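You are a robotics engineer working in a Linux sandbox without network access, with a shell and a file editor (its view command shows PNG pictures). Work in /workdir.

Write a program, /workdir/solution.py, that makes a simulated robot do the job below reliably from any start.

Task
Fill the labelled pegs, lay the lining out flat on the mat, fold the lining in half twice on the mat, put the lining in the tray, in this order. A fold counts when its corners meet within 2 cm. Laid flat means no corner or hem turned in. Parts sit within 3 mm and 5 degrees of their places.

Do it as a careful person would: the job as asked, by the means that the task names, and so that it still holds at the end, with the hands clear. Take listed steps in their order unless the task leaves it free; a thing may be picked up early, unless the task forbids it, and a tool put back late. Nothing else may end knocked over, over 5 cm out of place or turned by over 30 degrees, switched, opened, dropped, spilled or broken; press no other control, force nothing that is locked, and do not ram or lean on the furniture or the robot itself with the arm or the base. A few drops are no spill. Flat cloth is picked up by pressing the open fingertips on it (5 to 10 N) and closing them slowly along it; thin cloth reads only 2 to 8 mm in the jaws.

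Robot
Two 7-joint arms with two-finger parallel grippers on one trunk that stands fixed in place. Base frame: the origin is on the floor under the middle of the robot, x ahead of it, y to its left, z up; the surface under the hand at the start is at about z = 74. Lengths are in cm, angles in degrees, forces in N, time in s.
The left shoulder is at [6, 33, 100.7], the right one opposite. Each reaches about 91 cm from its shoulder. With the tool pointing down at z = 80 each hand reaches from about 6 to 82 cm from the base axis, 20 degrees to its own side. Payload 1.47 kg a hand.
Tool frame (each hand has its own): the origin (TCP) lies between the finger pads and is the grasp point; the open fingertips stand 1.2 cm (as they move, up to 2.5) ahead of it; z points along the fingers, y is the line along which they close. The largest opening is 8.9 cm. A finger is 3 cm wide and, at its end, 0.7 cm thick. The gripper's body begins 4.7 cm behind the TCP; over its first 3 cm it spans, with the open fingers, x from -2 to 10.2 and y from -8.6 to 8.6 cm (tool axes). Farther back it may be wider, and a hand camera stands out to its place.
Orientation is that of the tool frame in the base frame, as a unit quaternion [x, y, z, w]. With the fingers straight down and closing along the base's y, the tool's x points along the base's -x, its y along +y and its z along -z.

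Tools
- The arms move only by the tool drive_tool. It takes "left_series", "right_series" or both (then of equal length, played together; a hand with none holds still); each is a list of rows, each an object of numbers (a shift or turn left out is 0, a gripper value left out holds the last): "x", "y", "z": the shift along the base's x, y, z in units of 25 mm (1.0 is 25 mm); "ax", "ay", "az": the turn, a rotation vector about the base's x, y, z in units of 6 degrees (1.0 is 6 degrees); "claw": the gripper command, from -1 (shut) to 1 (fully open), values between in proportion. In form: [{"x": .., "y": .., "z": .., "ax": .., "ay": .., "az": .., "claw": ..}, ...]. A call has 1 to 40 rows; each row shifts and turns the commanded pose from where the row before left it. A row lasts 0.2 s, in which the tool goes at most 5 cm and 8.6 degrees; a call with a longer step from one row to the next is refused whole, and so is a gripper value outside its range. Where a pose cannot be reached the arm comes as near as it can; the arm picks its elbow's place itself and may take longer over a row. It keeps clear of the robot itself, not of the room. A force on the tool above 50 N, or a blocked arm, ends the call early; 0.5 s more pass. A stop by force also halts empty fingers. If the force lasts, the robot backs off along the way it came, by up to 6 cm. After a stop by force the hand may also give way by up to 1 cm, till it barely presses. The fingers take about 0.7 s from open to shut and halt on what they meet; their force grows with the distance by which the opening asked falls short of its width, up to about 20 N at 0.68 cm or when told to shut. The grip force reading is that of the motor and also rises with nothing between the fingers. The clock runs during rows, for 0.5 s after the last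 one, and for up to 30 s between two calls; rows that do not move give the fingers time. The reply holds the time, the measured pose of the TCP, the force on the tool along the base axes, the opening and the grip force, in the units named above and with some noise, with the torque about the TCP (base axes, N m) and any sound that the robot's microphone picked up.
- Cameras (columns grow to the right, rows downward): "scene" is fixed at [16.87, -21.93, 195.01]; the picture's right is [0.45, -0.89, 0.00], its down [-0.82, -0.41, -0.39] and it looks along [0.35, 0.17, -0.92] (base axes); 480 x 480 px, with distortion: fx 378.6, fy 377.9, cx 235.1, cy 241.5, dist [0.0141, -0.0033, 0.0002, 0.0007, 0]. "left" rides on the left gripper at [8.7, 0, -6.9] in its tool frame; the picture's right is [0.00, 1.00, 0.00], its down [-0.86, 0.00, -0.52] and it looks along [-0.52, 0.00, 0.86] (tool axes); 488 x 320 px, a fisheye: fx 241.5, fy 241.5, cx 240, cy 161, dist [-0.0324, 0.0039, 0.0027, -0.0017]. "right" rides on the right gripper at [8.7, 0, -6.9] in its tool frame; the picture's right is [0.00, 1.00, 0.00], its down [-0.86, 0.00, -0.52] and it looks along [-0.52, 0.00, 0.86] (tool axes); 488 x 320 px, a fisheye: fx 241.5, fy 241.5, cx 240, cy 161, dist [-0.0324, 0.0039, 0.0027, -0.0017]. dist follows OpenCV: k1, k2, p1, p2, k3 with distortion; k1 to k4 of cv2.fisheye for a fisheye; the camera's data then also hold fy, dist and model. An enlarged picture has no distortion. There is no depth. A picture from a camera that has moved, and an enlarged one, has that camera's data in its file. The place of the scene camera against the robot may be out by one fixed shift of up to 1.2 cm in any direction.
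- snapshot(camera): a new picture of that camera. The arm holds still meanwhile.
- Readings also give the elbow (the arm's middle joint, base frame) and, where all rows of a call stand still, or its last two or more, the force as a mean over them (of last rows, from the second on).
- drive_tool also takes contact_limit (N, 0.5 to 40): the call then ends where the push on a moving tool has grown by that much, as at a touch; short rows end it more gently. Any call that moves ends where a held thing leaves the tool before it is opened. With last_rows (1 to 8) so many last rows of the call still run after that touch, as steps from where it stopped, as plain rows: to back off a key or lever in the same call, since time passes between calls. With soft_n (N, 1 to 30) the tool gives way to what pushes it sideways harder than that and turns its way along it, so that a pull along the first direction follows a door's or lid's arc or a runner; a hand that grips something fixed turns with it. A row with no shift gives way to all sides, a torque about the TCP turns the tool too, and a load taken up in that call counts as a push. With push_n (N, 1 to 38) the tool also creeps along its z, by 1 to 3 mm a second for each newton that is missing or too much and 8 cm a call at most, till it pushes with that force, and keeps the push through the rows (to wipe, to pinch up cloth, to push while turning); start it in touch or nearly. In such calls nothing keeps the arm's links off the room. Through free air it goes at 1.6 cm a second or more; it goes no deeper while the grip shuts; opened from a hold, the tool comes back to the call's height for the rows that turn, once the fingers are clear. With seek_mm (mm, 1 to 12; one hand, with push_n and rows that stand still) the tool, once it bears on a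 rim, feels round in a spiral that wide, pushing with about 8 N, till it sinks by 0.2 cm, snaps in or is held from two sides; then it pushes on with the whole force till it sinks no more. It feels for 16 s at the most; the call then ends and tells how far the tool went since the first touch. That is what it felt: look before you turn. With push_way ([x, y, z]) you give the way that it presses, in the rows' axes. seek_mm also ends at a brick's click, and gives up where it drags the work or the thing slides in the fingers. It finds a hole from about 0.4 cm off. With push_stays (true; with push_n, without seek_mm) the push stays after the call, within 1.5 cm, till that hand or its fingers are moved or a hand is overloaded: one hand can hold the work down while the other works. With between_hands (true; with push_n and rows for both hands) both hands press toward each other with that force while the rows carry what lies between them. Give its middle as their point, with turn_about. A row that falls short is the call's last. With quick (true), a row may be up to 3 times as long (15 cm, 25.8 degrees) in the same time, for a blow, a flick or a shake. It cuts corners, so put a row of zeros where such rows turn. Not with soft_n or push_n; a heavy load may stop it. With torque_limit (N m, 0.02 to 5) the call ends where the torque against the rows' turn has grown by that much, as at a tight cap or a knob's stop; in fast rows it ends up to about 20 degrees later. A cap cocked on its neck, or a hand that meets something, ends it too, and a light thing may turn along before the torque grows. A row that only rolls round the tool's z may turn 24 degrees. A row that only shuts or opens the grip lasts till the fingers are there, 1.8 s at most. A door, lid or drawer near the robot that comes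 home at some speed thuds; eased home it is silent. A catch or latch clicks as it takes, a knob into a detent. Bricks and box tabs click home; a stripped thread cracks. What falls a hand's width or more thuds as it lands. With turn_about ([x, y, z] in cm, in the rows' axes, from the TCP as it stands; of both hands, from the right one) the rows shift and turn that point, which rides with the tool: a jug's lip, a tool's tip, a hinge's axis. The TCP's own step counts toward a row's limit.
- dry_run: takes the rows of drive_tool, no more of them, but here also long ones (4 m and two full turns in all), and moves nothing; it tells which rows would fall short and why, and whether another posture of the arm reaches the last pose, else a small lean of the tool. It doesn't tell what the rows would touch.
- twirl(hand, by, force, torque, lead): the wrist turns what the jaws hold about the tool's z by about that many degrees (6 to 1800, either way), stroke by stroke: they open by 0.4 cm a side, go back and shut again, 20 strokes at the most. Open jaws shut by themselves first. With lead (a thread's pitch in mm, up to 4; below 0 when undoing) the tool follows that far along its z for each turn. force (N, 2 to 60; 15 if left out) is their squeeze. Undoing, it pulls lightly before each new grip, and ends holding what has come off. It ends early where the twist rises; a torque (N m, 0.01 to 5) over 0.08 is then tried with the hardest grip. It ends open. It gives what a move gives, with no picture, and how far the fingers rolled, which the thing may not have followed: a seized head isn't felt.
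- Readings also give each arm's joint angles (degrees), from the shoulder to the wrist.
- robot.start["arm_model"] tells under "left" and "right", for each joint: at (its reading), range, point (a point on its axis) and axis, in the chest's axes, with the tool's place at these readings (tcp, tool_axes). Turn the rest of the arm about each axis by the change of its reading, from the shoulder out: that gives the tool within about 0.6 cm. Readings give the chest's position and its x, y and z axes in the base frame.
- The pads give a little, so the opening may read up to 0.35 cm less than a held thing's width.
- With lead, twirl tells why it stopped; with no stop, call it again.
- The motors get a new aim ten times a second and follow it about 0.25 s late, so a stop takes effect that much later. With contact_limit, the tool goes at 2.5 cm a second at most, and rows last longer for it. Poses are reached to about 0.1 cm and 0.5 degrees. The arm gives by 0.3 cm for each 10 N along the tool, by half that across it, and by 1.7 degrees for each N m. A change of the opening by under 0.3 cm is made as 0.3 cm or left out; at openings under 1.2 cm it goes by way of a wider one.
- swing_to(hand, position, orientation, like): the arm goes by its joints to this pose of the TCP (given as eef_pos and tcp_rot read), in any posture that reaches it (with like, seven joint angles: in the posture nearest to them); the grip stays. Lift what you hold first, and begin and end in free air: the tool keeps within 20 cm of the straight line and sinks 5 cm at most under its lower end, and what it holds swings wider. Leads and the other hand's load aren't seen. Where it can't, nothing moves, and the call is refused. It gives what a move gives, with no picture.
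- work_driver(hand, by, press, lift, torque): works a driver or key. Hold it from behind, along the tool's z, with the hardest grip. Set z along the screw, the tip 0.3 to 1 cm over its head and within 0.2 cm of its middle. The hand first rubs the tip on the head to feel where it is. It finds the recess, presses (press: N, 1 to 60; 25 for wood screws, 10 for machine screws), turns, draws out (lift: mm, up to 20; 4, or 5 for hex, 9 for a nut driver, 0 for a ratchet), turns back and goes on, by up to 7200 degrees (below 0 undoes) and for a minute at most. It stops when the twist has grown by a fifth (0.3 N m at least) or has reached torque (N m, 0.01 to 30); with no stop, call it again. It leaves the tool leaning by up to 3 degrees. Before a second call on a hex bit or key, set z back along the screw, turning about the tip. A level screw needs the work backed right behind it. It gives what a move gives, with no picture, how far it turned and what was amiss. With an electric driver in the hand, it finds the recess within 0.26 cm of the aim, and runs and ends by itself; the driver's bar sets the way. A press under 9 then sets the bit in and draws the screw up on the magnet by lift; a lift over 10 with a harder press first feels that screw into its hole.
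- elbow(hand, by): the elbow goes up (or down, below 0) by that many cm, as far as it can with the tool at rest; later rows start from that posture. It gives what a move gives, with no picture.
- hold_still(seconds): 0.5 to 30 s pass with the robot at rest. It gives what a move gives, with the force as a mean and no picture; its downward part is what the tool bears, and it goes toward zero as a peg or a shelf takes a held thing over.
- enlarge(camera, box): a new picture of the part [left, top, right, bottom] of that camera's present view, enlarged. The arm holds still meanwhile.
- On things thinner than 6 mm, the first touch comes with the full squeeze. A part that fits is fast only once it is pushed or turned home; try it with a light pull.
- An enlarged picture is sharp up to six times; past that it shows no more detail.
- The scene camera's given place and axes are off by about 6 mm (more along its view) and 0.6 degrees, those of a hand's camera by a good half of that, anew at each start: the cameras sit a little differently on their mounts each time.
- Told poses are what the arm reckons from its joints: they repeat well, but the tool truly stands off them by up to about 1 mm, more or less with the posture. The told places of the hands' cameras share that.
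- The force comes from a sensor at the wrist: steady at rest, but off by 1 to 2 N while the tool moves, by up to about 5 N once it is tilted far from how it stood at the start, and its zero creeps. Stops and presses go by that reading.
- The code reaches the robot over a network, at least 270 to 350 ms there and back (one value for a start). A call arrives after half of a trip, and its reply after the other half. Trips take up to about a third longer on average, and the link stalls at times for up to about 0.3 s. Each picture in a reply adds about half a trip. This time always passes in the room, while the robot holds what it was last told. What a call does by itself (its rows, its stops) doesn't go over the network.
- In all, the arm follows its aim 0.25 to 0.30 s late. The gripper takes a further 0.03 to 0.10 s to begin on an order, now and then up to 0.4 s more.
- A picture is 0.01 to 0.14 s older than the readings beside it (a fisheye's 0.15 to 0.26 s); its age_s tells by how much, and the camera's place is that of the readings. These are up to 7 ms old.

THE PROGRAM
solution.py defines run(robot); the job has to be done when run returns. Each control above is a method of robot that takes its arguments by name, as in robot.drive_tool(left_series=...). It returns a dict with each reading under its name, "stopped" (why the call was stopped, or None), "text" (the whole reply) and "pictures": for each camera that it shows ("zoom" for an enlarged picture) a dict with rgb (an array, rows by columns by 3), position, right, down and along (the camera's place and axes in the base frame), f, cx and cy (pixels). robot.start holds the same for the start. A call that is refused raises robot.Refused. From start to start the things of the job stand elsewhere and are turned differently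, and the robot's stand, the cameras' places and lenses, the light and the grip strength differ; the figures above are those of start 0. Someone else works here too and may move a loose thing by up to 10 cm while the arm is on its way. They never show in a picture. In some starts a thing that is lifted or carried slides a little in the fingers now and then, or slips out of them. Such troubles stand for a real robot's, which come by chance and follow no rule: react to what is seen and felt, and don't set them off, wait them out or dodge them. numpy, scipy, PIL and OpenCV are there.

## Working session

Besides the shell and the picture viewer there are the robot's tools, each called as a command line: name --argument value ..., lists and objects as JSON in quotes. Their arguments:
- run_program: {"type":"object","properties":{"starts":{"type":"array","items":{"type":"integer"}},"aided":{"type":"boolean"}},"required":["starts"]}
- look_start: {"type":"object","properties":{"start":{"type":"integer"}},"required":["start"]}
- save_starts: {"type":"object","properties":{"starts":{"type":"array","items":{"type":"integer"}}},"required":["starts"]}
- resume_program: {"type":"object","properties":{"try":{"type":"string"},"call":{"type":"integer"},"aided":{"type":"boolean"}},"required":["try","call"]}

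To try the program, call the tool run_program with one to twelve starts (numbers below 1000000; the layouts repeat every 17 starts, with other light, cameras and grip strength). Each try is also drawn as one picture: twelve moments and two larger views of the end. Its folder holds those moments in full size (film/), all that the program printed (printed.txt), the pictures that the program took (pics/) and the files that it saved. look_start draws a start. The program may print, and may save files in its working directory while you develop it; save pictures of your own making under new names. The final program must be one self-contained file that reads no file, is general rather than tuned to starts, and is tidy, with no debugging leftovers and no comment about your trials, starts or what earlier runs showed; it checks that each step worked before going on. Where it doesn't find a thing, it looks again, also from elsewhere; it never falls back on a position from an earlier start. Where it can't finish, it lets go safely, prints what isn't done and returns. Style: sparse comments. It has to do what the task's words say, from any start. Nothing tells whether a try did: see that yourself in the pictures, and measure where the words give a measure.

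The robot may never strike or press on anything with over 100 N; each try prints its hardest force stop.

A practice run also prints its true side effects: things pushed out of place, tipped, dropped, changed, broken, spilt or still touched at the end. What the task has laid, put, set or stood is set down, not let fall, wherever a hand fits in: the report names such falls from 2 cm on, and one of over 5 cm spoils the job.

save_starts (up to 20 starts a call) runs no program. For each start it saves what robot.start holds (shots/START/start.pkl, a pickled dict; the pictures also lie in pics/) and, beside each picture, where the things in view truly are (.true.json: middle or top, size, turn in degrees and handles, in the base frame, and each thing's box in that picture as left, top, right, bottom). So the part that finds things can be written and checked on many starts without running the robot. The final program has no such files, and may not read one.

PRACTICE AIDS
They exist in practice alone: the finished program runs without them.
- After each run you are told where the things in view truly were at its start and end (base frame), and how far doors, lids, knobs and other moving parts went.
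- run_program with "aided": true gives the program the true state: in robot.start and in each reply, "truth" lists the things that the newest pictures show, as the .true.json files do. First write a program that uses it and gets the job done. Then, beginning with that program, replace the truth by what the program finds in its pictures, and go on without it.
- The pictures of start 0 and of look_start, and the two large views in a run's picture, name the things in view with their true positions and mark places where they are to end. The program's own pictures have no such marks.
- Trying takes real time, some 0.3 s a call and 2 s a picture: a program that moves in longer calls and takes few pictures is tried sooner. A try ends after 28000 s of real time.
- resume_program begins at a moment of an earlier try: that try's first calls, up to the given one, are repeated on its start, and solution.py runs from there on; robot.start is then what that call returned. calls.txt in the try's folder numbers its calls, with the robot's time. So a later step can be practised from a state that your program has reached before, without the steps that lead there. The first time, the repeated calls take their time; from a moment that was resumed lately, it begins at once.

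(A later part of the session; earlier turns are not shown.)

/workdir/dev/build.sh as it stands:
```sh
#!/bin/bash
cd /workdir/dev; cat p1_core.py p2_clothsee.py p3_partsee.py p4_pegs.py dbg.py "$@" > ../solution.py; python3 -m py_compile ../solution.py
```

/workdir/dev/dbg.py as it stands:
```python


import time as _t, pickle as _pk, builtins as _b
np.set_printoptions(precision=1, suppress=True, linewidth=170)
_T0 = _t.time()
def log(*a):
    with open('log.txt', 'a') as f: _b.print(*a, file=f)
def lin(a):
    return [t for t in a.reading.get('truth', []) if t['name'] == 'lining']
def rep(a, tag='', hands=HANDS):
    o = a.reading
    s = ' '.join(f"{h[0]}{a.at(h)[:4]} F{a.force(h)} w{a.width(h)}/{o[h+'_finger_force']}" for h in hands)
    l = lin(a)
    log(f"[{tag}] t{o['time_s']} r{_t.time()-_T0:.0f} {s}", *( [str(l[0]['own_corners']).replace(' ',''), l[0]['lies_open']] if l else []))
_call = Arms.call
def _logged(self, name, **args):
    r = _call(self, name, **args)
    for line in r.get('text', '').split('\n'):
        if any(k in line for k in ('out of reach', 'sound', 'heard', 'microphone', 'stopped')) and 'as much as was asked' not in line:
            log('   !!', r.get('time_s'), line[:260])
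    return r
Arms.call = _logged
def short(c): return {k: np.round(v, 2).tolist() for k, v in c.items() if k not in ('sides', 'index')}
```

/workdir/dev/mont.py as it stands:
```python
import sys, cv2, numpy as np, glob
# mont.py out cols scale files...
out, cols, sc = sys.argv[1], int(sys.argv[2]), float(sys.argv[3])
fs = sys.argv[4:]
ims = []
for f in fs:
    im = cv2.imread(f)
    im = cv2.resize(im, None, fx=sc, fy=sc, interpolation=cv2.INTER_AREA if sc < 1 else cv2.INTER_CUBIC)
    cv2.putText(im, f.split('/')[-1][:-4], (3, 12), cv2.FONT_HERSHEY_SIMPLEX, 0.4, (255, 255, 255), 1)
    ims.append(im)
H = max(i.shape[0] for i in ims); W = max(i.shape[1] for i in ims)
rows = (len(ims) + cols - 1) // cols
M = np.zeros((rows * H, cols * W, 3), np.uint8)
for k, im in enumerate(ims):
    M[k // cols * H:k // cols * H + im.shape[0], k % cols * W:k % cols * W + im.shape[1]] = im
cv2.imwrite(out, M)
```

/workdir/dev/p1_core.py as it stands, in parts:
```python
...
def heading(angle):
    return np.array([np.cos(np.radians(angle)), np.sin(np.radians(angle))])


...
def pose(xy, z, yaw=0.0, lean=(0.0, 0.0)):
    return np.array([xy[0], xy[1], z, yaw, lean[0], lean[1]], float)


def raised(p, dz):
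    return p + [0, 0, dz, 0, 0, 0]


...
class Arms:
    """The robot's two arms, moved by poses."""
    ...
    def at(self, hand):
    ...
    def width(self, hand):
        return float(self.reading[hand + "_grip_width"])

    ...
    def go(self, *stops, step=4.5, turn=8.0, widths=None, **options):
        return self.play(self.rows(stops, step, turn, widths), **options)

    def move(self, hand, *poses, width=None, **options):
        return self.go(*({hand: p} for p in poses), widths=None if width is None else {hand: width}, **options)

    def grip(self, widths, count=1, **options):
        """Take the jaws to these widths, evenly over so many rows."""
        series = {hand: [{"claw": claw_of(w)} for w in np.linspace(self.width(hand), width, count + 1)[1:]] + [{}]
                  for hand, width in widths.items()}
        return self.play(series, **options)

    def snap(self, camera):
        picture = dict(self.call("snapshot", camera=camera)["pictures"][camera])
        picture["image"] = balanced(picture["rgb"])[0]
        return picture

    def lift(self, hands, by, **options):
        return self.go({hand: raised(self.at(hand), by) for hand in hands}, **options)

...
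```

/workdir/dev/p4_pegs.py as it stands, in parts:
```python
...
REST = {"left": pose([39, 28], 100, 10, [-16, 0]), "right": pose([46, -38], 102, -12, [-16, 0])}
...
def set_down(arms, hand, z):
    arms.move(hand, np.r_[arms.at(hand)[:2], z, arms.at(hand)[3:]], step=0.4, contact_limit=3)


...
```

run_program --starts '[1,2,4,5,6,7,8,9,10,14]'

```text
start 1: the program ran to its end; ended at 589 s after 340 calls; force stops 0; side effects: none; picture: runs/044_start1/film.png
truly, at the start (base frame, cm): spool of red thread middle [27.6, 8.7, 75.6], turned -1.0 degrees; roll of teal binding middle [34.1, 38.4, 75.5], turned -111.0 degrees; roll of black webbing middle [33.4, 24.6, 76.0], turned -105.0 degrees; lining middle [55.8, 19.5, 75.9], its own corners [[51.1, 24.7, 74.1], [47.3, 11.3, 76.0], [65.6, 21.2, 74.1], [57.8, 33.4, 74.1]], 25% lying open; mat top [54.5, -8.0, 74.0], turned -90.0 degrees; tray top [37.7, -42.0, 74.5], turned -90.0 degrees; trimmings board middle [30.0, 25.5, 74.4], turned -90.0 degrees; leaflet middle [73.4, -6.7, 87.3], turned -97.0 degrees; tray middle [41.5, -42.0, 76.5], turned -90.0 degrees
truly, at the end (base frame, cm): spool of red thread middle [52.6, -34.3, 79.3], turned -25.0 degrees; roll of teal binding middle [52.4, -42.5, 77.8], turned -114.0 degrees; roll of black webbing middle [45.4, -33.1, 77.3], turned -114.0 degrees; lining middle [55.8, 19.5, 75.9], its own corners [[51.1, 24.7, 74.1], [47.3, 11.3, 76.0], [65.6, 21.2, 74.1], [57.8, 33.4, 74.1]], 25% lying open; mat top [54.5, -8.0, 74.0], turned -90.0 degrees; tray top [37.3, -42.2, 74.5], turned -91.0 degrees; trimmings board middle [30.0, 25.5, 74.4], turned -90.0 degrees; tray middle [41.1, -42.2, 76.5], turned -91.0 degrees
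FAILED not on the pegs: roll of webbing
588.0 546

start 2: the program ran to its end; ended at 387 s after 238 calls; force stops 0; side effects: none; picture: runs/044_start2/film.png
truly, at the start (base frame, cm): spool of red thread middle [24.6, 10.0, 75.6], turned 156.0 degrees; roll of teal binding middle [26.1, 38.2, 75.6], turned -152.0 degrees; roll of black webbing middle [26.6, 25.4, 76.0], turned -176.0 degrees; lining middle [59.5, 25.7, 76.0], its own corners [[56.2, 33.2, 74.1], [50.1, 19.8, 75.5], [70.0, 24.1, 74.1], [59.2, 37.8, 74.1]], 28% lying open; mat top [54.5, -8.0, 74.0], turned -90.0 degrees; tray top [37.7, -42.0, 74.5], turned -90.0 degrees; trimmings board middle [30.1, 26.4, 74.4], turned -91.0 degrees; leaflet middle [71.2, -19.8, 87.3], turned -86.0 degrees; tray middle [41.5, -42.0, 76.5], turned -90.0 degrees
truly, at the end (base frame, cm): spool of red thread middle [52.9, -33.8, 79.3], turned -175.0 degrees; roll of teal binding middle [52.7, -42.1, 77.8], turned -148.0 degrees; roll of black webbing middle [45.6, -32.8, 77.3], turned 171.0 degrees; lining middle [59.5, 25.7, 76.0], its own corners [[56.2, 33.2, 74.1], [50.1, 19.8, 75.5], [70.0, 24.1, 74.1], [59.2, 37.8, 74.1]], 28% lying open; mat top [54.5, -8.0, 74.0], turned -90.0 degrees; tray top [37.6, -42.0, 74.5], turned -90.0 degrees; trimmings board middle [30.1, 26.4, 74.4], turned -91.0 degrees; tray middle [41.5, -42.0, 76.5], turned -90.0 degrees; leaflet middle [71.2, -19.8, 87.3], turned -86.0 degrees
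FAILED not on the pegs: roll of webbing
386.1 349

start 4: the program ran to its end; ended at 234 s after 125 calls; force stops 0; side effects: none; picture: runs/044_start4/film.png
truly, at the start (base frame, cm): spool of red thread middle [26.7, 31.0, 77.3], turned 154.0 degrees; roll of teal binding middle [32.2, 24.8, 75.8], turned 177.0 degrees; roll of black webbing middle [35.0, 35.3, 75.8], turned -101.0 degrees; lining middle [48.8, 28.2, 76.0], its own corners [[46.3, 34.2, 74.1], [39.2, 22.3, 75.5], [59.5, 27.4, 74.1], [50.2, 40.6, 74.1]], 27% lying open; mat top [54.5, 2.0, 74.0], turned -90.0 degrees; tray top [37.7, -32.0, 74.5], turned -90.0 degrees; trimmings board middle [30.0, 35.5, 74.4], turned -90.0 degrees; tray middle [41.5, -32.0, 76.5], turned -90.0 degrees; leaflet middle [75.9, -5.5, 87.3], turned -78.0 degrees
truly, at the end (base frame, cm): spool of red thread middle [52.8, -23.8, 79.3], turned 155.0 degrees; roll of teal binding middle [52.8, -32.1, 77.8], turned 174.0 degrees; roll of black webbing middle [52.7, -40.1, 78.0], turned -108.0 degrees; lining middle [48.8, 28.2, 76.0], its own corners [[46.3, 34.2, 74.1], [39.2, 22.3, 75.5], [59.5, 27.4, 74.1], [50.2, 40.6, 74.1]], 27% lying open; mat top [54.5, 2.0, 74.0], turned -90.0 degrees; tray top [37.6, -32.0, 74.5], turned -90.0 degrees; tray middle [41.5, -32.0, 76.5], turned -90.0 degrees; trimmings board middle [30.0, 35.5, 74.4], turned -90.0 degrees; teal cord lock barrel middle [56.0, -64.5, 76.4], turned -90.0 degrees; red cord lock barrel middle [62.0, -64.5, 76.4], turned -90.0 degrees; barrel block middle [62.0, -64.5, 74.6], turned -90.0 degrees; black cord lock barrel middle [68.0, -64.5, 76.4], turned -90.0 degrees
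233.4 238

start 5: the program ran to its end; ended at 327 s after 203 calls; force stops 0; side effects: none; picture: runs/044_start5/film.png
truly, at the start (base frame, cm): spool of red thread middle [33.0, 14.8, 77.3], turned -70.0 degrees; roll of teal binding middle [26.0, 13.3, 75.6], turned -110.0 degrees; roll of black webbing middle [27.3, 29.9, 76.0], turned -117.0 degrees; lining middle [52.3, 17.8, 76.0], its own corners [[47.2, 23.8, 74.1], [44.7, 9.4, 75.7], [61.7, 19.9, 74.1], [51.0, 29.6, 74.1]], 26% lying open; mat top [54.5, -8.0, 74.0], turned -90.0 degrees; tray top [37.7, -42.0, 74.5], turned -90.0 degrees; trimmings board middle [30.0, 25.5, 74.4], turned -90.0 degrees; leaflet middle [73.4, -17.4, 87.3], turned -74.0 degrees; tray middle [41.5, -42.0, 76.5], turned -90.0 degrees
truly, at the end (base frame, cm): spool of red thread middle [52.9, -33.7, 79.3], turned -111.0 degrees; roll of teal binding middle [52.9, -41.9, 77.8], turned -114.0 degrees; roll of black webbing middle [52.9, -50.2, 78.0], turned -115.0 degrees; lining middle [52.3, 17.8, 76.0], its own corners [[47.2, 23.8, 74.1], [44.7, 9.4, 75.7], [61.7, 19.9, 74.1], [51.0, 29.6, 74.1]], 26% lying open; mat top [54.5, -8.0, 74.0], turned -90.0 degrees; tray top [37.7, -42.0, 74.5], turned -90.0 degrees; tray middle [41.5, -42.0, 76.5], turned -90.0 degrees; trimmings board middle [30.0, 25.5, 74.4], turned -90.0 degrees; leaflet middle [73.4, -17.4, 87.3], turned -74.0 degrees
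326.1 335

start 6: the program ran to its end; ended at 434 s after 256 calls; force stops 0; side effects: none; picture: runs/044_start6/film.png
truly, at the start (base frame, cm): spool of red thread middle [37.8, 26.0, 75.7], turned -92.0 degrees; roll of teal binding middle [25.8, 43.0, 75.7], turned 131.0 degrees; roll of black webbing middle [30.0, 35.1, 76.0], turned -90.0 degrees; lining middle [58.8, 32.3, 75.9], its own corners [[55.2, 38.2, 74.1], [50.4, 25.2, 75.8], [68.1, 31.6, 74.1], [62.1, 45.9, 74.1]], 25% lying open; mat top [54.5, 2.0, 74.0], turned -90.0 degrees; tray top [37.7, -32.0, 74.5], turned -90.0 degrees; leaflet middle [75.5, -4.3, 87.3], turned -99.0 degrees; tray middle [41.5, -32.0, 76.5], turned -90.0 degrees
truly, at the end (base frame, cm): spool of red thread middle [52.9, -23.8, 79.3], turned -54.0 degrees; roll of teal binding middle [52.9, -32.0, 77.8], turned 132.0 degrees; roll of black webbing middle [52.8, -40.2, 78.0], turned -90.0 degrees; lining middle [58.8, 32.3, 75.9], its own corners [[55.2, 38.2, 74.1], [50.4, 25.2, 75.8], [68.1, 31.6, 74.1], [62.1, 45.9, 74.1]], 25% lying open; mat top [54.5, 2.0, 74.0], turned -90.0 degrees; tray top [37.7, -32.0, 74.5], turned -90.0 degrees; tray middle [41.5, -32.0, 76.5], turned -90.0 degrees; trimmings board middle [30.0, 35.5, 74.4], turned -90.0 degrees; teal cord lock barrel middle [56.0, -64.5, 76.4], turned -90.0 degrees; red cord lock barrel middle [62.0, -64.5, 76.4], turned -90.0 degrees; barrel block middle [62.0, -64.5, 74.6], turned -90.0 degrees; black cord lock barrel middle [68.0, -64.5, 76.4], turned -90.0 degrees
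FAILED not on the pegs: spool of thread
433.8 420

start 7: the program ran to its end; ended at 201 s after 112 calls; force stops 0; side effects: none; picture: runs/044_start7/film.png
truly, at the start (base frame, cm): spool of red thread middle [30.4, 17.8, 77.3], turned -140.0 degrees; roll of teal binding middle [32.0, 33.5, 75.8], turned 10.0 degrees; roll of black webbing middle [29.0, 25.2, 76.0], turned -87.0 degrees; lining middle [58.3, 17.6, 76.2], its own corners [[54.8, 20.4, 74.1], [49.1, 11.4, 75.3], [68.8, 13.7, 74.1], [61.6, 31.1, 74.1]], 26% lying open; mat top [54.5, -8.0, 74.0], turned -90.0 degrees; tray top [37.7, -42.0, 74.5], turned -90.0 degrees; leaflet middle [69.2, -9.2, 87.3], turned -90.0 degrees; trimmings board middle [29.0, 25.6, 74.4], turned -87.0 degrees; tray middle [41.5, -42.0, 76.5], turned -90.0 degrees
truly, at the end (base frame, cm): spool of red thread middle [52.9, -33.8, 79.3], turned -139.0 degrees; roll of teal binding middle [52.8, -42.0, 77.8], turned 5.0 degrees; roll of black webbing middle [52.8, -50.2, 78.0], turned -86.0 degrees; lining middle [58.3, 17.6, 76.2], its own corners [[54.8, 20.4, 74.1], [49.1, 11.4, 75.3], [68.8, 13.7, 74.1], [61.6, 31.1, 74.1]], 26% lying open; mat top [54.5, -8.0, 74.0], turned -90.0 degrees; tray top [37.7, -42.0, 74.5], turned -90.0 degrees; tray middle [41.5, -42.0, 76.5], turned -90.0 degrees; trimmings board middle [29.0, 25.6, 74.4], turned -87.0 degrees; leaflet middle [69.2, -9.2, 87.3], turned -90.0 degrees
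200.0 207

start 8: the program ran to its end; ended at 160 s after 92 calls; force stops 0; side effects: none; picture: runs/044_start8/film.png
truly, at the start (base frame, cm): spool of red thread middle [29.0, 15.7, 77.3], turned -22.0 degrees; roll of teal binding middle [33.2, 33.9, 75.8], turned -131.0 degrees; roll of black webbing middle [28.1, 24.0, 76.0], turned -95.0 degrees; lining middle [53.4, 21.0, 75.9], its own corners [[50.8, 27.0, 74.1], [45.5, 14.3, 75.6], [64.7, 20.9, 74.1], [58.5, 33.0, 74.1]], 26% lying open; mat top [54.5, -8.0, 74.0], turned -90.0 degrees; tray top [37.7, -42.0, 74.5], turned -90.0 degrees; leaflet middle [70.5, -6.9, 87.3], turned -89.0 degrees; trimmings board middle [30.0, 25.5, 74.4], turned -90.0 degrees; tray middle [41.5, -42.0, 76.5], turned -90.0 degrees
truly, at the end (base frame, cm): spool of red thread middle [52.9, -33.8, 79.3], turned -23.0 degrees; roll of teal binding middle [52.8, -42.0, 77.8], turned -132.0 degrees; roll of black webbing middle [52.8, -50.3, 78.0], turned -95.0 degrees; lining middle [53.4, 21.0, 75.9], its own corners [[50.8, 27.0, 74.1], [45.5, 14.3, 75.6], [64.7, 20.9, 74.1], [58.5, 33.0, 74.1]], 26% lying open; mat top [54.5, -8.0, 74.0], turned -90.0 degrees; tray top [37.7, -42.0, 74.5], turned -90.0 degrees; trimmings board middle [30.0, 25.5, 74.4], turned -90.0 degrees; tray middle [41.5, -42.0, 76.5], turned -90.0 degrees; leaflet middle [70.5, -6.9, 87.3], turned -89.0 degrees
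159.4 177

start 9: the program ran to its end; ended at 307 s after 179 calls; force stops 0; side effects: none; picture: runs/044_start9/film.png
truly, at the start (base frame, cm): spool of red thread middle [34.4, 19.8, 75.6], turned 18.0 degrees; roll of teal binding middle [34.5, 43.0, 75.6], turned -114.0 degrees; roll of black webbing middle [29.5, 33.0, 76.0], turned 20.0 degrees; lining middle [58.5, 28.3, 75.7], its own corners [[55.3, 31.5, 74.1], [49.2, 21.6, 75.4], [68.2, 28.7, 74.1], [64.6, 42.1, 74.1]], 30% lying open; mat top [54.5, 2.0, 74.0], turned -90.0 degrees; tray top [37.7, -32.0, 74.5], turned -90.0 degrees; trimmings board middle [30.0, 35.5, 74.4], turned -90.0 degrees; leaflet middle [74.2, -9.4, 87.3], turned -108.0 degrees; tray middle [41.5, -32.0, 76.5], turned -90.0 degrees
truly, at the end (base frame, cm): spool of red thread middle [52.7, -23.7, 79.3], turned -56.0 degrees; roll of teal binding middle [52.8, -32.0, 77.8], turned -113.0 degrees; roll of black webbing middle [52.7, -40.2, 78.0], turned 21.0 degrees; lining middle [58.5, 28.3, 75.7], its own corners [[55.3, 31.5, 74.1], [49.2, 21.6, 75.4], [68.2, 28.7, 74.1], [64.6, 42.1, 74.1]], 30% lying open; mat top [54.5, 2.0, 74.0], turned -90.0 degrees; tray top [37.7, -32.0, 74.5], turned -90.0 degrees; tray middle [41.5, -32.0, 76.5], turned -90.0 degrees; trimmings board middle [30.0, 35.5, 74.4], turned -90.0 degrees; teal cord lock barrel middle [56.0, -64.5, 76.4], turned -90.0 degrees; barrel block middle [62.0, -64.5, 74.6], turned -90.0 degrees; black cord lock barrel middle [68.0, -64.5, 76.4], turned -90.0 degrees; leaflet middle [74.2, -9.4, 87.3], turned -108.0 degrees
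306.8 316

start 10: the program ran to its end; ended at 461 s after 260 calls; force stops 0; side effects: none; picture: runs/044_start10/film.png
truly, at the start (base frame, cm): spool of red thread middle [37.6, 13.3, 75.6], turned -107.0 degrees; roll of teal binding middle [34.0, 36.0, 75.8], turned 70.0 degrees; roll of black webbing middle [32.4, 23.6, 76.0], turned 143.0 degrees; lining middle [48.5, 19.6, 76.2], its own corners [[46.4, 22.2, 74.1], [40.5, 13.5, 75.6], [59.1, 18.2, 74.1], [52.4, 32.1, 74.1]], 24% lying open; mat top [54.5, -8.0, 74.0], turned -90.0 degrees; tray top [37.7, -42.0, 74.5], turned -90.0 degrees; trimmings board middle [30.7, 26.1, 74.4], turned -95.0 degrees; leaflet middle [71.0, -21.0, 87.3], turned -86.0 degrees; tray middle [41.5, -42.0, 76.5], turned -90.0 degrees
truly, at the end (base frame, cm): spool of red thread middle [52.7, -34.0, 79.3], turned 35.0 degrees; roll of teal binding middle [52.8, -42.1, 77.8], turned 75.0 degrees; roll of black webbing middle [52.7, -50.2, 78.0], turned 145.0 degrees; lining middle [48.5, 19.6, 76.2], its own corners [[46.4, 22.2, 74.1], [40.5, 13.5, 75.6], [59.1, 18.2, 74.1], [52.4, 32.1, 74.1]], 24% lying open; mat top [54.5, -8.0, 74.0], turned -90.0 degrees; tray top [37.6, -42.0, 74.5], turned -90.0 degrees; trimmings board middle [30.7, 26.1, 74.4], turned -95.0 degrees; tray middle [41.5, -42.0, 76.5], turned -90.0 degrees; leaflet middle [71.0, -21.0, 87.3], turned -86.0 degrees
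460.8 398

start 14: the program ran to its end; ended at 481 s after 271 calls; force stops 0; side effects: none; picture: runs/044_start14/film.png
truly, at the start (base frame, cm): spool of red thread middle [30.0, 19.1, 75.7], turned -6.0 degrees; roll of teal binding middle [26.8, 44.1, 75.8], turned 109.0 degrees; roll of black webbing middle [34.5, 32.9, 75.8], turned 172.0 degrees; lining middle [52.2, 35.7, 75.8], its own corners [[50.3, 40.8, 74.1], [42.7, 30.3, 75.5], [60.5, 33.6, 74.1], [58.0, 48.4, 74.1]], 23% lying open; mat top [54.5, 2.0, 74.0], turned -90.0 degrees; tray top [37.7, -32.0, 74.5], turned -90.0 degrees; leaflet middle [70.0, -6.6, 87.3], turned -87.0 degrees; trimmings board middle [29.9, 35.2, 74.4], turned -96.0 degrees
truly, at the end (base frame, cm): spool of red thread middle [53.0, -23.7, 79.3], turned 66.0 degrees; roll of teal binding middle [53.0, -31.8, 77.8], turned 111.0 degrees; roll of black webbing middle [53.0, -40.1, 78.0], turned 176.0 degrees; lining middle [52.2, 35.7, 75.8], its own corners [[50.3, 40.8, 74.1], [42.7, 30.3, 75.5], [60.5, 33.6, 74.1], [58.0, 48.4, 74.1]], 23% lying open; mat top [54.5, 2.0, 74.0], turned -90.0 degrees; tray top [37.8, -31.8, 74.5], turned -90.0 degrees; tray middle [41.7, -31.8, 76.5], turned -90.0 degrees; trimmings board middle [29.7, 35.3, 74.4], turned -95.0 degrees; teal cord lock barrel middle [56.0, -64.5, 76.4], turned -90.0 degrees; red cord lock barrel middle [62.0, -64.5, 76.4], turned -90.0 degrees; barrel block middle [62.0, -64.5, 74.6], turned -90.0 degrees; black cord lock barrel middle [68.0, -64.5, 76.4], turned -90.0 degrees; leaflet middle [70.0, -6.6, 87.3], turned -87.0 degrees
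FAILED not on the pegs: spool of thread
480.1 465
```

```bash
cd /workdir; for s in 1 2 4 5 6 7 9 10 14; do echo == $s; grep -v -e '^\[' -e '^tray' runs/044_start$s/log.txt | cut -c1-130 | sed "s/the commanded pose.*//; s/{'xy': array//; s/'axis': //" | grep -v -E '^(black|teal|red) off 0\.[0-4]' | head -32 | cut -c1-110; done | head -230
```

```text
== 1
part black ([33.4, 24.7]), None} [33.4 24.7 77.2 13.   0.   0. ]
held mm -1.2 -2.6
over seat 0.07 [-0.2 -0.1  0.5]
part black ([ 52.5, -50.5]), None} [ 52.5 -50.5  79.4 -35.6   0.    0. ]
TROUBLE it is not where it was seen
part black ([ 41.4, -47.8]), None} [ 41.4 -47.8  77.2 -37.9   0.    0. ]
held mm -0.8 -2.6
over seat -0.06 [-0.1 -0.2  1.1]
part black ([ 52.3, -50.7]), None} [ 52.3 -50.7  79.4 -35.9   0.    0. ]
TROUBLE it is not where it was seen
part black ([ 41.4, -37.4]), None} [ 41.4 -37.4  77.2 -22.4   0.    0. ]
held mm 1.4 -2.4
over seat -0.15 [-0.4 -0.4  1. ]
part teal ([34. , 38.6]), None} [34.  38.6 77.2 35.8  0.   0. ]
held mm -0.5 -2.3
over seat -0.01 [-0.1 -0.2  0.9]
part red ([27.3,  8.8]), 87.87889099121094} [27.3  8.8 77.  90.   0.  15. ]
   !! 408.1 stopped in row 14 (right hand): the held thing left the tool; 
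TROUBLE the spool of thread slipped out
part red ([ 43., -41.]), None} [ 43.  -41.   79.3 -27.5   0.    0. ]
   !! 460.7 stopped in row 13 (right hand): the held thing left the tool; 
TROUBLE the spool of thread slipped out
part red ([ 40.5, -41.7]), None} [ 40.5 -41.7  79.3 -29.6   0.    0. ]
held mm -2.7 -3.1
over seat -0.0 [-0.2 -0.4  0.8]
part black ([ 52.1, -50.8]), None} [ 52.1 -50.8  79.4 -61.1   0.    0. ]
TROUBLE it is not where it was seen
== 2
part black ([26.3, 25.5]), None} [26.3 25.5 77.2 49.7  0.   0. ]
held mm -4.1 -1.3
over seat 0.7 [0.1 0.1 0.7]
{'push_n': 8} over seat 0.69 [-2.3  0.5  7. ]
part black ([ 52.6, -50.3]), None} [ 52.6 -50.3  79.4 -36.2   0.    0. ]
   !! 74.9 stopped in row 2 (right hand): the held thing left the tool; 
TROUBLE the roll of webbing slipped out
part black ([ 52.5, -50.2]), None} [ 52.5 -50.2  79.4 -36.1   0.    0. ]
TROUBLE it is not where it was seen
TROUBLE the roll of webbing is out of reach
TROUBLE the roll of webbing is out of reach
TROUBLE the roll of webbing is out of reach
part teal ([25.6, 38. ]), None} [25.6 38.  77.2 90.7  0.   0. ]
   !! 223.3 stopped in row 14 (left hand): the held thing left the tool; 
TROUBLE the roll of binding slipped out
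part teal ([33.3,  6.1]), None} [33.3  6.1 77.2 11.2  0.   0. ]
held mm -4.6 -1.6
over seat 0.03 [-0.3  0.2  0.2]
part red ([24.4, 10.1]), 66.50143432617188} [24.4 10.1 77.  66.3  6.  13.7]
   !! 329.4 stopped in row 7 (right hand): the held thing left the tool; 
TROUBLE the spool of thread slipped out
part red ([ 38.2, -24. ]), None} [ 38.2 -24.   79.3   1.3   0.    0. ]
held mm -5.0 -3.1
over seat 0.02 [-0.3 -0.3  0.8]
== 4
part black ([34.8, 35. ]), None} [34.8 35.  77.2 29.6  0.   0. ]
held mm -4.3 -4.9
over seat 0.82 [ 0.1 -0.3 -0.5]
{'push_n': 8} over seat 0.02 [-0.7 -0.6  3.2]
part teal ([32.3, 24.7]), None} [32.3 24.7 77.2 86.8  0.   0. ]
TROUBLE the roll of binding slipped out
part teal ([43.3, -6.6]), None} [43.3 -6.6 77.2  8.   0.   0. ]
held mm -1.0 -4.3
over seat 1.08 [-0.4  0.5 -0.5]
{'push_n': 8} over seat 0.01 [-2.3  2.1  1.9]
part red ([26.7, 30.7]), None} [26.7 30.7 79.3 69.   0.   0. ]
HELD NOT SEEN
over seat 2.25 [0.  0.1 0.3]
{'push_n': 8} over seat 2.24 [-2.9 -0.3  7.2]
   !! 228.3 stopped in row 4 (right hand): it sank and bears again, or is held from two sides; 
{'push_n': 6, 'seek_mm': 5} over seat 0.09 [-0.8 -0.1  3.9]
== 5
part black ([27.3, 30.1]), None} [27.3 30.1 77.2 62.6  0.   0. ]
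   !! 42.7 stopped in row 13 (right hand): the held thing left the tool; 
TROUBLE the roll of webbing slipped out
part black ([ 41.3, -38.9]), None} [ 41.3 -38.9  77.2 -24.5   0.    0. ]
held mm -3.7 3.2
over seat 0.03 [0.  0.  0.7]
part teal ([25.8, 13.4]), None} [25.8 13.4 77.2  9.6  0.   0. ]
held mm -2.4 4.0
over seat -0.02 [-0.2 -0.2  0.2]
part red ([33. , 15.1]), None} [33.  15.1 79.3 10.8  0.   0. ]
   !! 192.4 stopped in row 11 (right hand): the held thing left the tool; 
TROUBLE the spool of thread slipped out
part red ([ 40.5, -32. ]), None} [ 40.5 -32.   79.3 -12.2   0.    0. ]
   !! 237.3 stopped in row 8 (right hand): the held thing left the tool; 
TROUBLE the spool of thread slipped out
part red ([ 39.5, -25. ]), None} [ 39.5 -25.   79.3  -0.9   0.    0. ]
TROUBLE the spool of thread slipped out
part red ([ 47.8, -20.7]), None} [ 47.8 -20.7  79.3   2.    0.    0. ]
HELD NOT SEEN
over seat 2.16 [0.  0.2 0.1]
{'push_n': 8} over seat 2.16 [-2.2  0.7  7.2]
   !! 321.2 stopped in row 4 (right hand): it sank and bears again, or is held from two sides; 
{'push_n': 6, 'seek_mm': 5} over seat 0.03 [-0.6 -0.1  4. ]
== 6
part black ([30., 35.]), None} [30.  35.  77.2 74.3  0.   0. ]
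TROUBLE something is under the fingers
part black ([42.3, -0. ]), None} [42.3 -0.  77.2  7.8  0.   0. ]
held mm -3.1 1.3
over seat 0.01 [0.2 0.  0.2]
part teal ([25.6, 42.9]), None} [25.6 42.9 77.2 96.5  0.   0. ]
held mm -0.8 1.1
over seat 0.01 [-0.1  0.2  0.4]
part red ([37.8, 25.8]), 0.0} [37.8 25.8 77.   0.  15.   0. ]
   !! 172.3 stopped in row 2 (left hand): the held thing left the tool; 
TROUBLE the spool of thread slipped out
part red ([38.5, 25.5]), 1.9749404191970825} [38.5 25.5 77.   0.  15.   0. ]
   !! 196.8 stopped in row 13 (left hand): the held thing left the tool; 
TROUBLE the spool of thread slipped out
part red ([38.3,  1.9]), 67.61984252929688} [38.3  1.9 77.  68.2  5.6 13.9]
held mm -3.0 -0.1
over seat -0.02 [-0.3  0.2  0.3]
part red ([ 52.7, -23.3]), None} [ 52.7 -23.3  81.5 -42.9   0.    0. ]
held mm -2.3 1.2
over seat -0.07 [-0.6 -0.4  0.7]
part red ([ 52.7, -23.4]), None} [ 52.7 -23.4  81.5 -48.1   0.    0. ]
held mm -2.2 1.1
over seat -0.01 [-0.3  0.4  0.1]
part red ([ 52.7, -23.4]), None} [ 52.7 -23.4  81.5 -48.    0.    0. ]
held mm -2.3 0.8
over seat -0.01 [-0.6 -0.4 -0.2]
== 7
part black ([29. , 24.9]), None} [29.  24.9 77.2 66.   0.   0. ]
held mm 2.6 -3.0
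over seat 0.08 [ 0.3 -0.5  0.4]
part teal ([31.9, 33.3]), None} [31.9 33.3 77.2 45.6  0.   0. ]
held mm 0.8 -3.5
over seat 0.1 [-0.1 -0.2  0.5]
part red ([30.2, 17.8]), None} [30.2 17.8 79.3  8.1  0.   0. ]
   !! 128.3 stopped in row 13 (left hand): the held thing left the tool; 
TROUBLE the spool of thread slipped out
part red ([ 38.2, -14.9]), None} [ 38.2 -14.9  79.3   9.1   0.    0. ]
HELD NOT SEEN
over seat 2.12 [ 0.3 -0.1 -0.3]
{'push_n': 8} over seat 2.12 [-2.6 -0.3  7.2]
   !! 194.9 stopped in row 4 (right hand): it sank and bears again, or is held from two sides; 
{'push_n': 6, 'seek_mm': 5} over seat -0.03 [-0.8 -0.1  3.5]
== 9
part black ([29. , 32.8]), None} [29.  32.8 77.2 65.2  0.   0. ]
held mm -2.1 -0.4
over seat 0.07 [0.4 0.  0.2]
part teal ([34.2, 42.9]), None} [34.2 42.9 77.2 34.7  0.   0. ]
held mm -1.5 -0.2
over seat 0.03 [-0.1  0.1  0. ]
part red ([34.1, 19.5]), 108.43489456176758} [ 34.1  19.5  77.  108.4  -4.7  14.2]
   !! 138.2 stopped in row 8 (left hand): the arm was blocked (forearm on something outside); 
   !! 162.5 stopped in row 8 (right hand): the held thing left the tool; 
TROUBLE the spool of thread slipped out
part red ([ 39.2, -16.4]), None} [ 39.2 -16.4  79.3   1.5   0.    0. ]
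held mm -2.6 -0.7
over seat 0.05 [0.3 0.  0. ]
part red ([ 52.7, -23.9]), None} [ 52.7 -23.9  81.5 -43.4   0.    0. ]
   !! 243.1 stopped in row 11 (right hand): the held thing left the tool; 
TROUBLE the spool of thread slipped out
part red ([36.7, -2.7]), None} [36.7 -2.7 79.3 11.2  0.   0. ]
held mm 0.8 -0.9
over seat 1.93 [-0.4  0.1 -0.7]
{'push_n': 8} over seat 0.52 [-0.2  0.4 -0.8]
== 10
part black ([33. , 23.6]), None} [33.  23.6 77.2 54.9  0.   0. ]
held mm -1.8 -1.0
over seat 0.04 [0.1 0.  0.1]
part black ([ 52.8, -50.2]), None} [ 52.8 -50.2  79.4 -35.9   0.    0. ]
TROUBLE it is not where it was seen
part black ([ 42.3, -36.3]), None} [ 42.3 -36.3  77.2 -20.    0.    0. ]
held mm -1.6 -0.6
over seat 0.0 [-0.1  0.1  0.5]
TROUBLE the roll of webbing is not in view
part black ([ 52.7, -50.3]), None} [ 52.7 -50.3  79.4 -35.9   0.    0. ]
TROUBLE the peg for the roll of webbing is hidden
part black ([ 37.9, -13.4]), None} [ 37.9 -13.4  77.2   9.5   0.    0. ]
held mm -2.0 -0.4
over seat 0.02 [-0.2  0.2  0.5]
part teal ([34.5, 35.9]), None} [34.5 35.9 77.2 35.5  0.   0. ]
TROUBLE the roll of binding slipped out
part teal ([43.6, -7.3]), None} [43.6 -7.3 77.2  7.8  0.   0. ]
held mm -0.3 -0.9
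over seat -0.01 [-0.7  0.9  0.4]
part red ([38. , 13.1]), 163.73978424072266} [ 38.   13.1  77.  -15.9  14.4  -4.1]
held mm -6.2 -0.7
over seat 0.06 [-0.8 -0.1  0.6]
== 14
part black ([34.9, 33. ]), None} [34.9 33.  77.2 24.9  0.   0. ]
held mm -3.0 1.6
over seat 0.05 [ 0.1 -0.2  0.6]
part teal ([26.5, 44.3]), None} [26.5 44.3 77.2 88.8  0.   0. ]
held mm -2.4 1.9
over seat 0.0 [-0.3 -0.2  0.2]
part red ([30. , 19.5]), 82.87496185302734} [30.  19.5 77.  84.3  1.5 14.9]
held mm -3.4 -0.9
over seat 1.97 [-1.5 -1.8 -0.7]
{'push_n': 8} over seat 1.18 [-3.  -2.6  1.3]
part red ([ 53.2, -24.1]), None} [ 53.2 -24.1  81.5 -48.4   0.    0. ]
held mm -3.5 0.2
over seat -0.03 [-0.2 -0.6  0.3]
part red ([ 53.4, -24. ]), None} [ 53.4 -24.   81.5 -48.2   0.    0. ]
held mm -2.6 0.8
over seat 2.05 [-0.6 -0.8  0.7]
{'push_n': 8} over seat 1.24 [-2.1 -2.   1.4]
part red ([ 53.3, -24.1]), None} [ 53.3 -24.1  81.5 -48.3   0.    0. ]
held mm -4.7 0.9
over seat 2.11 [-0.2 -0.6 -0.3]
{'push_n': 8} over seat 0.87 [-0.3 -0.8 -0. ]
part red ([ 53.5, -23.9]), None} [ 53.5 -23.9  81.5 -48.3   0.    0. ]
held mm -3.9 1.0
over seat 2.14 [-1.  -1.3  0.2]
{'push_n': 8} over seat 1.3 [-2.1 -2.   1.2]
part red ([ 53.4, -24. ]), None} [ 53.4 -24.   81.5 -48.3   0.    0. ]
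HELD NOT SEEN
over seat 1.98 [-1.3 -0.5 -0.1]
{'push_n': 8} over seat 0.7 [-2.4 -1.6  0.6]
```

```bash
cd /workdir; grep -h ' off ' runs/044_start{1,2,6,9,10,14}/log.txt | sort | uniq -c | sort -k2,2 -k4,4n | awk '{printf "%s:%s(%s) ", $2,$4,$1}'; echo; grep -n -E 'snapshot' runs/044_start5/calls.txt | sed -n '14,24p' | cut -c1-100; grep -E 'regrip|TROUBLE|!!' runs/044_start5/log.txt | cut -c1-120; python3 dev/mont.py tmp/m.png 3 1 $(ls runs/044_start6/pics/*right.png | tail -1) $(ls runs/044_start14/pics/*right.png | tail -2) $(ls runs/044_start4/pics/*right.png | tail -2 | head -1) $(ls runs/044_start7/pics/*right.png | tail -2| head -1) $(ls runs/044_start10/pics/*right.png | sed -n 5p)
```

```text
black:0.03(1) black:0.04(1) black:0.05(1) black:0.07(2) black:0.09(2) black:0.1(1) black:0.12(1) black:0.15(1) black:0.18(1) black:0.19(1) black:0.2(4) black:0.21(1) black:0.22(4) black:0.23(2) black:0.25(2) black:0.27(1) black:0.3(1) black:0.31(1) red:0.08(1) red:0.09(1) red:0.12(1) red:0.21(1) red:0.31(1) teal:0.03(2) teal:0.04(1) teal:0.05(2) teal:0.06(4) teal:0.07(4) teal:0.08(1) teal:0.09(1) teal:0.1(2) teal:0.11(2) teal:0.12(1) teal:0.15(2) teal:0.16(2) teal:0.18(1) teal:0.19(1) teal:0.21(1) teal:0.22(1) teal:0.25(1) 
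68:68 108.4 s snapshot
79:79 128.7 s snapshot
88:88 144.3 s snapshot
94:94 153.8 s snapshot
96:96 156.0 s snapshot
98:98 158.6 s snapshot
109:109 178.9 s snapshot
122:122 199.8 s snapshot
124:124 201.4 s snapshot
126:126 204.4 s snapshot
128:128 207.2 s snapshot
[regrip] t39.4 r53 r[ 38.2 -12.2  80.8 -40. ] F[-0.1  0.2 -0.6] w5.45/26.6
   !! 42.7 stopped in row 13 (right hand): the held thing left the tool; the commanded pose is now the measured one
TROUBLE the roll of webbing slipped out
[regrip] t89.0 r107 r[ 38.4 -12.2  80.8 -40.1] F[ 0.   0.8 -0.2] w5.41/26.3
[regrip] t139.2 r155 r[ 38.6 -11.9  80.8 -39.9] F[-0.4  0.1  0. ] w5.04/25.8
[regrip] t189.6 r200 r[ 38.  -12.1  83.1 -39.6] F[0.  0.1 0.1] w3.4/26.6
   !! 192.4 stopped in row 11 (right hand): the held thing left the tool; the commanded pose is now the measured one
TROUBLE the spool of thread slipped out
[regrip] t235.1 r246 r[ 38.3 -12.2  83.2 -39.8] F[-0.1  0.2 -0.1] w3.29/26.3
   !! 237.3 stopped in row 8 (right hand): the held thing left the tool; the commanded pose is now the measured one
TROUBLE the spool of thread slipped out
TROUBLE the spool of thread slipped out
[regrip] t303.4 r310 r[ 38.6 -12.2  83.2 -40.2] F[ 0.1  0.2 -0.4] w3.31/25.7
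   !! 321.2 stopped in row 4 (right hand): it sank and bears again, or is held from two sides; the commanded pose is now
```

View /workdir/tmp/m.png

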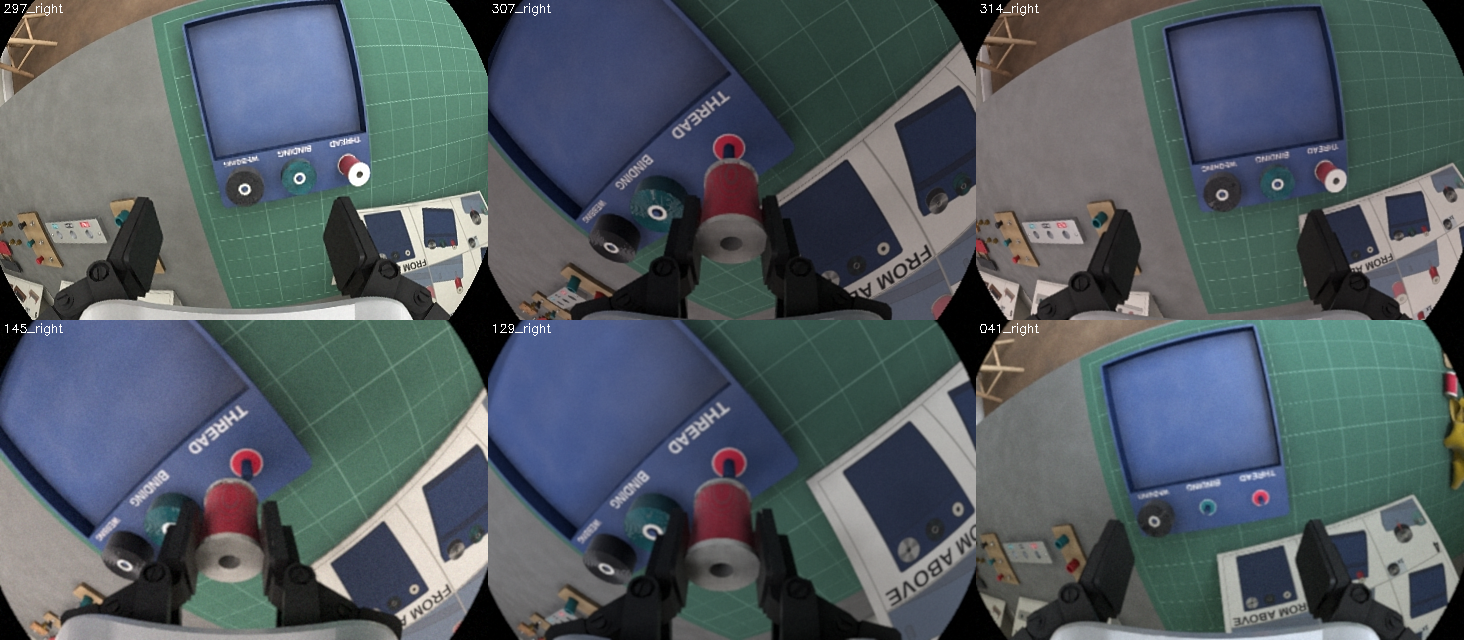

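```bash
cd /workdir; cat > dev/e27.py <<'E'
def run(robot):
    a = Arms(robot)
    def S():
        t=[t for t in a.reading['truth'] if 'spool' in t['name']]
        return t[0] if t else None
    for depth,final in ((79.0,0),(77.0,0),(79.0,0),(77.0,0)):
        a.move('right',pose([38,-13],92,-40),width=6.5); a.snap('right')
        s=S()
        if s['tilt']>20: log('lying'); break
        g=pose(s['centre'][:2],depth,-40)
        a.move('right',raised(g,8),g,step=2)
        a.grip({'right':2.2},4); a.grip({'right':final})
        a.lift(['right'],1.5)
        log('depth',depth)
        for k in range(10):
            r=a.move('right',pose([38,-13+(14 if k%2==0 else 0)],depth+1.5,-40),step=3)
            s=S(); log(np.array(s['centre'])-a.at('right')[:3],s['tilt'],s['yaw'],a.width('right'),a.reading['right_finger_force'],a.reading['time_s'])
            if a.width('right')<1: break
        set_down(a,'right',76); a.grip({'right':6.5}); a.lift(['right'],8)
    print(open('log.txt').read())
E
dev/build.sh e27.py
```

```text
(no output)
```

resume_program --try "044_start5" --call 109 --aided true

```text
start 5: the program ran to its end; ended at 290 s after 63 calls; force stops 0; side effects: none; picture: runs/045_start5/film.png
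truly, at the start (base frame, cm): spool of red thread middle [33.0, 14.8, 77.3], turned -70.0 degrees; roll of teal binding middle [26.0, 13.3, 75.6], turned -110.0 degrees; roll of black webbing middle [27.3, 29.9, 76.0], turned -117.0 degrees; lining middle [52.3, 17.8, 76.0], its own corners [[47.2, 23.8, 74.1], [44.7, 9.4, 75.7], [61.7, 19.9, 74.1], [51.0, 29.6, 74.1]], 26% lying open; mat top [54.5, -8.0, 74.0], turned -90.0 degrees; tray top [37.7, -42.0, 74.5], turned -90.0 degrees; trimmings board middle [30.0, 25.5, 74.4], turned -90.0 degrees; leaflet middle [73.4, -17.4, 87.3], turned -74.0 degrees; tray middle [41.5, -42.0, 76.5], turned -90.0 degrees
truly, at the end (base frame, cm): spool of red thread middle [37.9, -12.9, 76.5], turned -124.0 degrees; roll of teal binding middle [52.9, -41.9, 77.8], turned -113.0 degrees; roll of black webbing middle [52.9, -50.2, 78.0], turned -115.0 degrees; lining middle [52.3, 17.8, 76.0], its own corners [[47.2, 23.8, 74.1], [44.7, 9.4, 75.7], [61.7, 19.9, 74.1], [51.0, 29.6, 74.1]], 26% lying open; mat top [54.5, -8.0, 74.0], turned -90.0 degrees; tray top [37.7, -42.0, 74.5], turned -90.0 degrees; trimmings board middle [30.0, 25.5, 74.4], turned -90.0 degrees; tray middle [41.5, -42.0, 76.5], turned -90.0 degrees; leaflet middle [73.4, -17.4, 87.3], turned -74.0 degrees
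depth 79.0
[-0.   0.  -2.5] 0 -65.0 3.4 26.3 190.0
[-1.5  1.4 -3.9] 3 -74.0 3.04 28.2 192.3
[-1.6  1.4 -3.8] 3 -73.0 3.04 27.5 194.2
[-1.5  1.5 -3.9] 3 -73.0 3.04 27.3 196.0
[-1.5  1.5 -3.9] 3 -73.0 3.04 28.2 197.8
   !! 199.4 stopped in row 4 (right hand): the held thing left the tool; the commanded pose is now the measured one
[-1.6  9.8 -4. ] 0 -117.0 0.0 21.3 199.4
depth 77.0
[ 0.  -0.  -0.4] 0 -117.0 3.31 25.3 216.9
[ 0.  -0.  -0.5] 0 -117.0 3.31 25.3 218.7
[ 0.1 -0.  -0.5] 0 -117.0 3.31 25.2 220.7
[ 0.   0.  -0.4] 0 -117.0 3.31 25.5 222.5
[ 0.1  0.  -0.4] 0 -117.0 3.31 25.1 224.3
[ 0.  -0.  -0.4] 0 -117.0 3.31 25.4 226.1
[ 0.  -0.1 -0.4] 0 -117.0 3.31 25.9 227.9
[-1.3  1.2 -2. ] 0 -121.0 3.29 24.1 229.8
[-1.3  1.1 -2. ] 0 -121.0 3.29 23.7 231.6
[-1.4  1.2 -2. ] 0 -124.0 3.24 22.5 233.4
depth 79.0
[  3.  -21.3  -4. ] 0 -124.0 0.0 22.2 248.0
depth 77.0
[-0.1  0.  -0.6] 0 -124.0 3.36 26.0 268.3
[-0.1  0.1 -0.6] 0 -124.0 3.36 26.4 270.2
[-0.1  0.1 -0.5] 1 -124.0 3.36 25.9 272.0
[-0.   0.  -0.6] 0 -124.0 3.36 26.7 273.8
[-0.   0.  -0.6] 0 -124.0 3.36 26.1 275.6
[-0.1  0.1 -0.6] 0 -124.0 3.36 26.1 277.5
[-0.1  0.  -0.5] 0 -124.0 3.36 25.5 279.4
[-0.   0.  -0.6] 0 -124.0 3.36 26.5 281.3
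[-0.1  0.  -0.5] 0 -124.0 3.36 26.1 283.1
[-0.   0.1 -0.5] 0 -124.0 3.36 26.5 284.9
```

```bash
cd /workdir; grep -B4 -A3 blocked runs/044_start9/log.txt | cut -c1-150; grep -h -A2 'carried' runs/044_start{1,2,6,10,14}/log.txt | grep -A1 -e '-73\.' | cut -c1-150
```

```text
part red {'xy': array([34.1, 19.5]), 'axis': 108.43489456176758} [ 34.1  19.5  77.  108.4  -4.7  14.2]
[taken] t131.1 r152 l[ 34.1  19.6  81.2 108.6] F[-0.1  0.1 -0.9] w3.28/22.5
[carried] t135.9 r157 l[38.  -3.3 79.1 79.8] F[-1.3  0.   0.9] w3.28/22.6
[ 38.   -3.3  79.1  79.8 -12.9 -73.9] [-57.5, 100.8, 62.4, 137.0, -47.9, 15.7, -73.6]
   !! 138.2 stopped in row 8 (left hand): the arm was blocked (forearm on something outside); the commanded pose is now the measured one
[set] t138.2 r159 l[38.4 -3.2 78.1 78.7] F[-1.3 -0.3  0.8] w3.28/22.8
[regrip] t160.3 r174 r[ 38.1  -4.6  83.1 -39.8] F[ 0.2  0.  -0.7] w3.28/22.6
   !! 162.5 stopped in row 8 (right hand): the held thing left the tool; the commanded pose is now the measured one
[ 38.  -13.7  79.   80.1 -12.9 -73.9] [-2.8, 47.2, 43.1, 121.0, 95.6, 41.4, -164.6]
[set] t382.4 r376 l[ 38.  -13.8  77.3  80.1] F[-0.2 -0.3  1.4] w3.28/27.0
--
[ 38.   -3.1  79.1  79.7 -13.2 -73.9] [-54.3, 92.6, 63.6, 139.4, -25.2, 11.1, -90.2]
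[set] t229.0 r239 l[38.  -3.1 77.2 79.7] F[-1.4 -6.3  1. ] w3.28/25.1
```

```bash
cd /workdir; cat > dev/e28.py <<'E'
def run(robot):
    a = Arms(robot)
    a.go(REST)
    for spot,d,y0 in (((42,-3),45,100),((42,-3),45,0),((42,-8),40,170),((42,-3),25,60),((40,-10),-118,60)):
        yaw=d+180
        a.move('left',pose([34,18],84,y0,15*heading(y0)),width=3.4)
        a.move('left',pose(spot,82,yaw,15*heading(yaw)),pose(spot,79,yaw,-75*heading(yaw)),pose(spot,77.2,yaw,-75*heading(yaw)),step=3)
        log(spot,d,a.at('left'),a.reading['left_joint angles'],a.reading['left_elbow'],a.reading['time_s'])
        a.lift(['left'],9); a.move('left',pose(spot,92,yaw)); a.go(REST)
        log('  rest',a.reading['left_joint angles'])
    print(open('log.txt').read())
E
dev/build.sh e28.py
```

```text
(no output)
```

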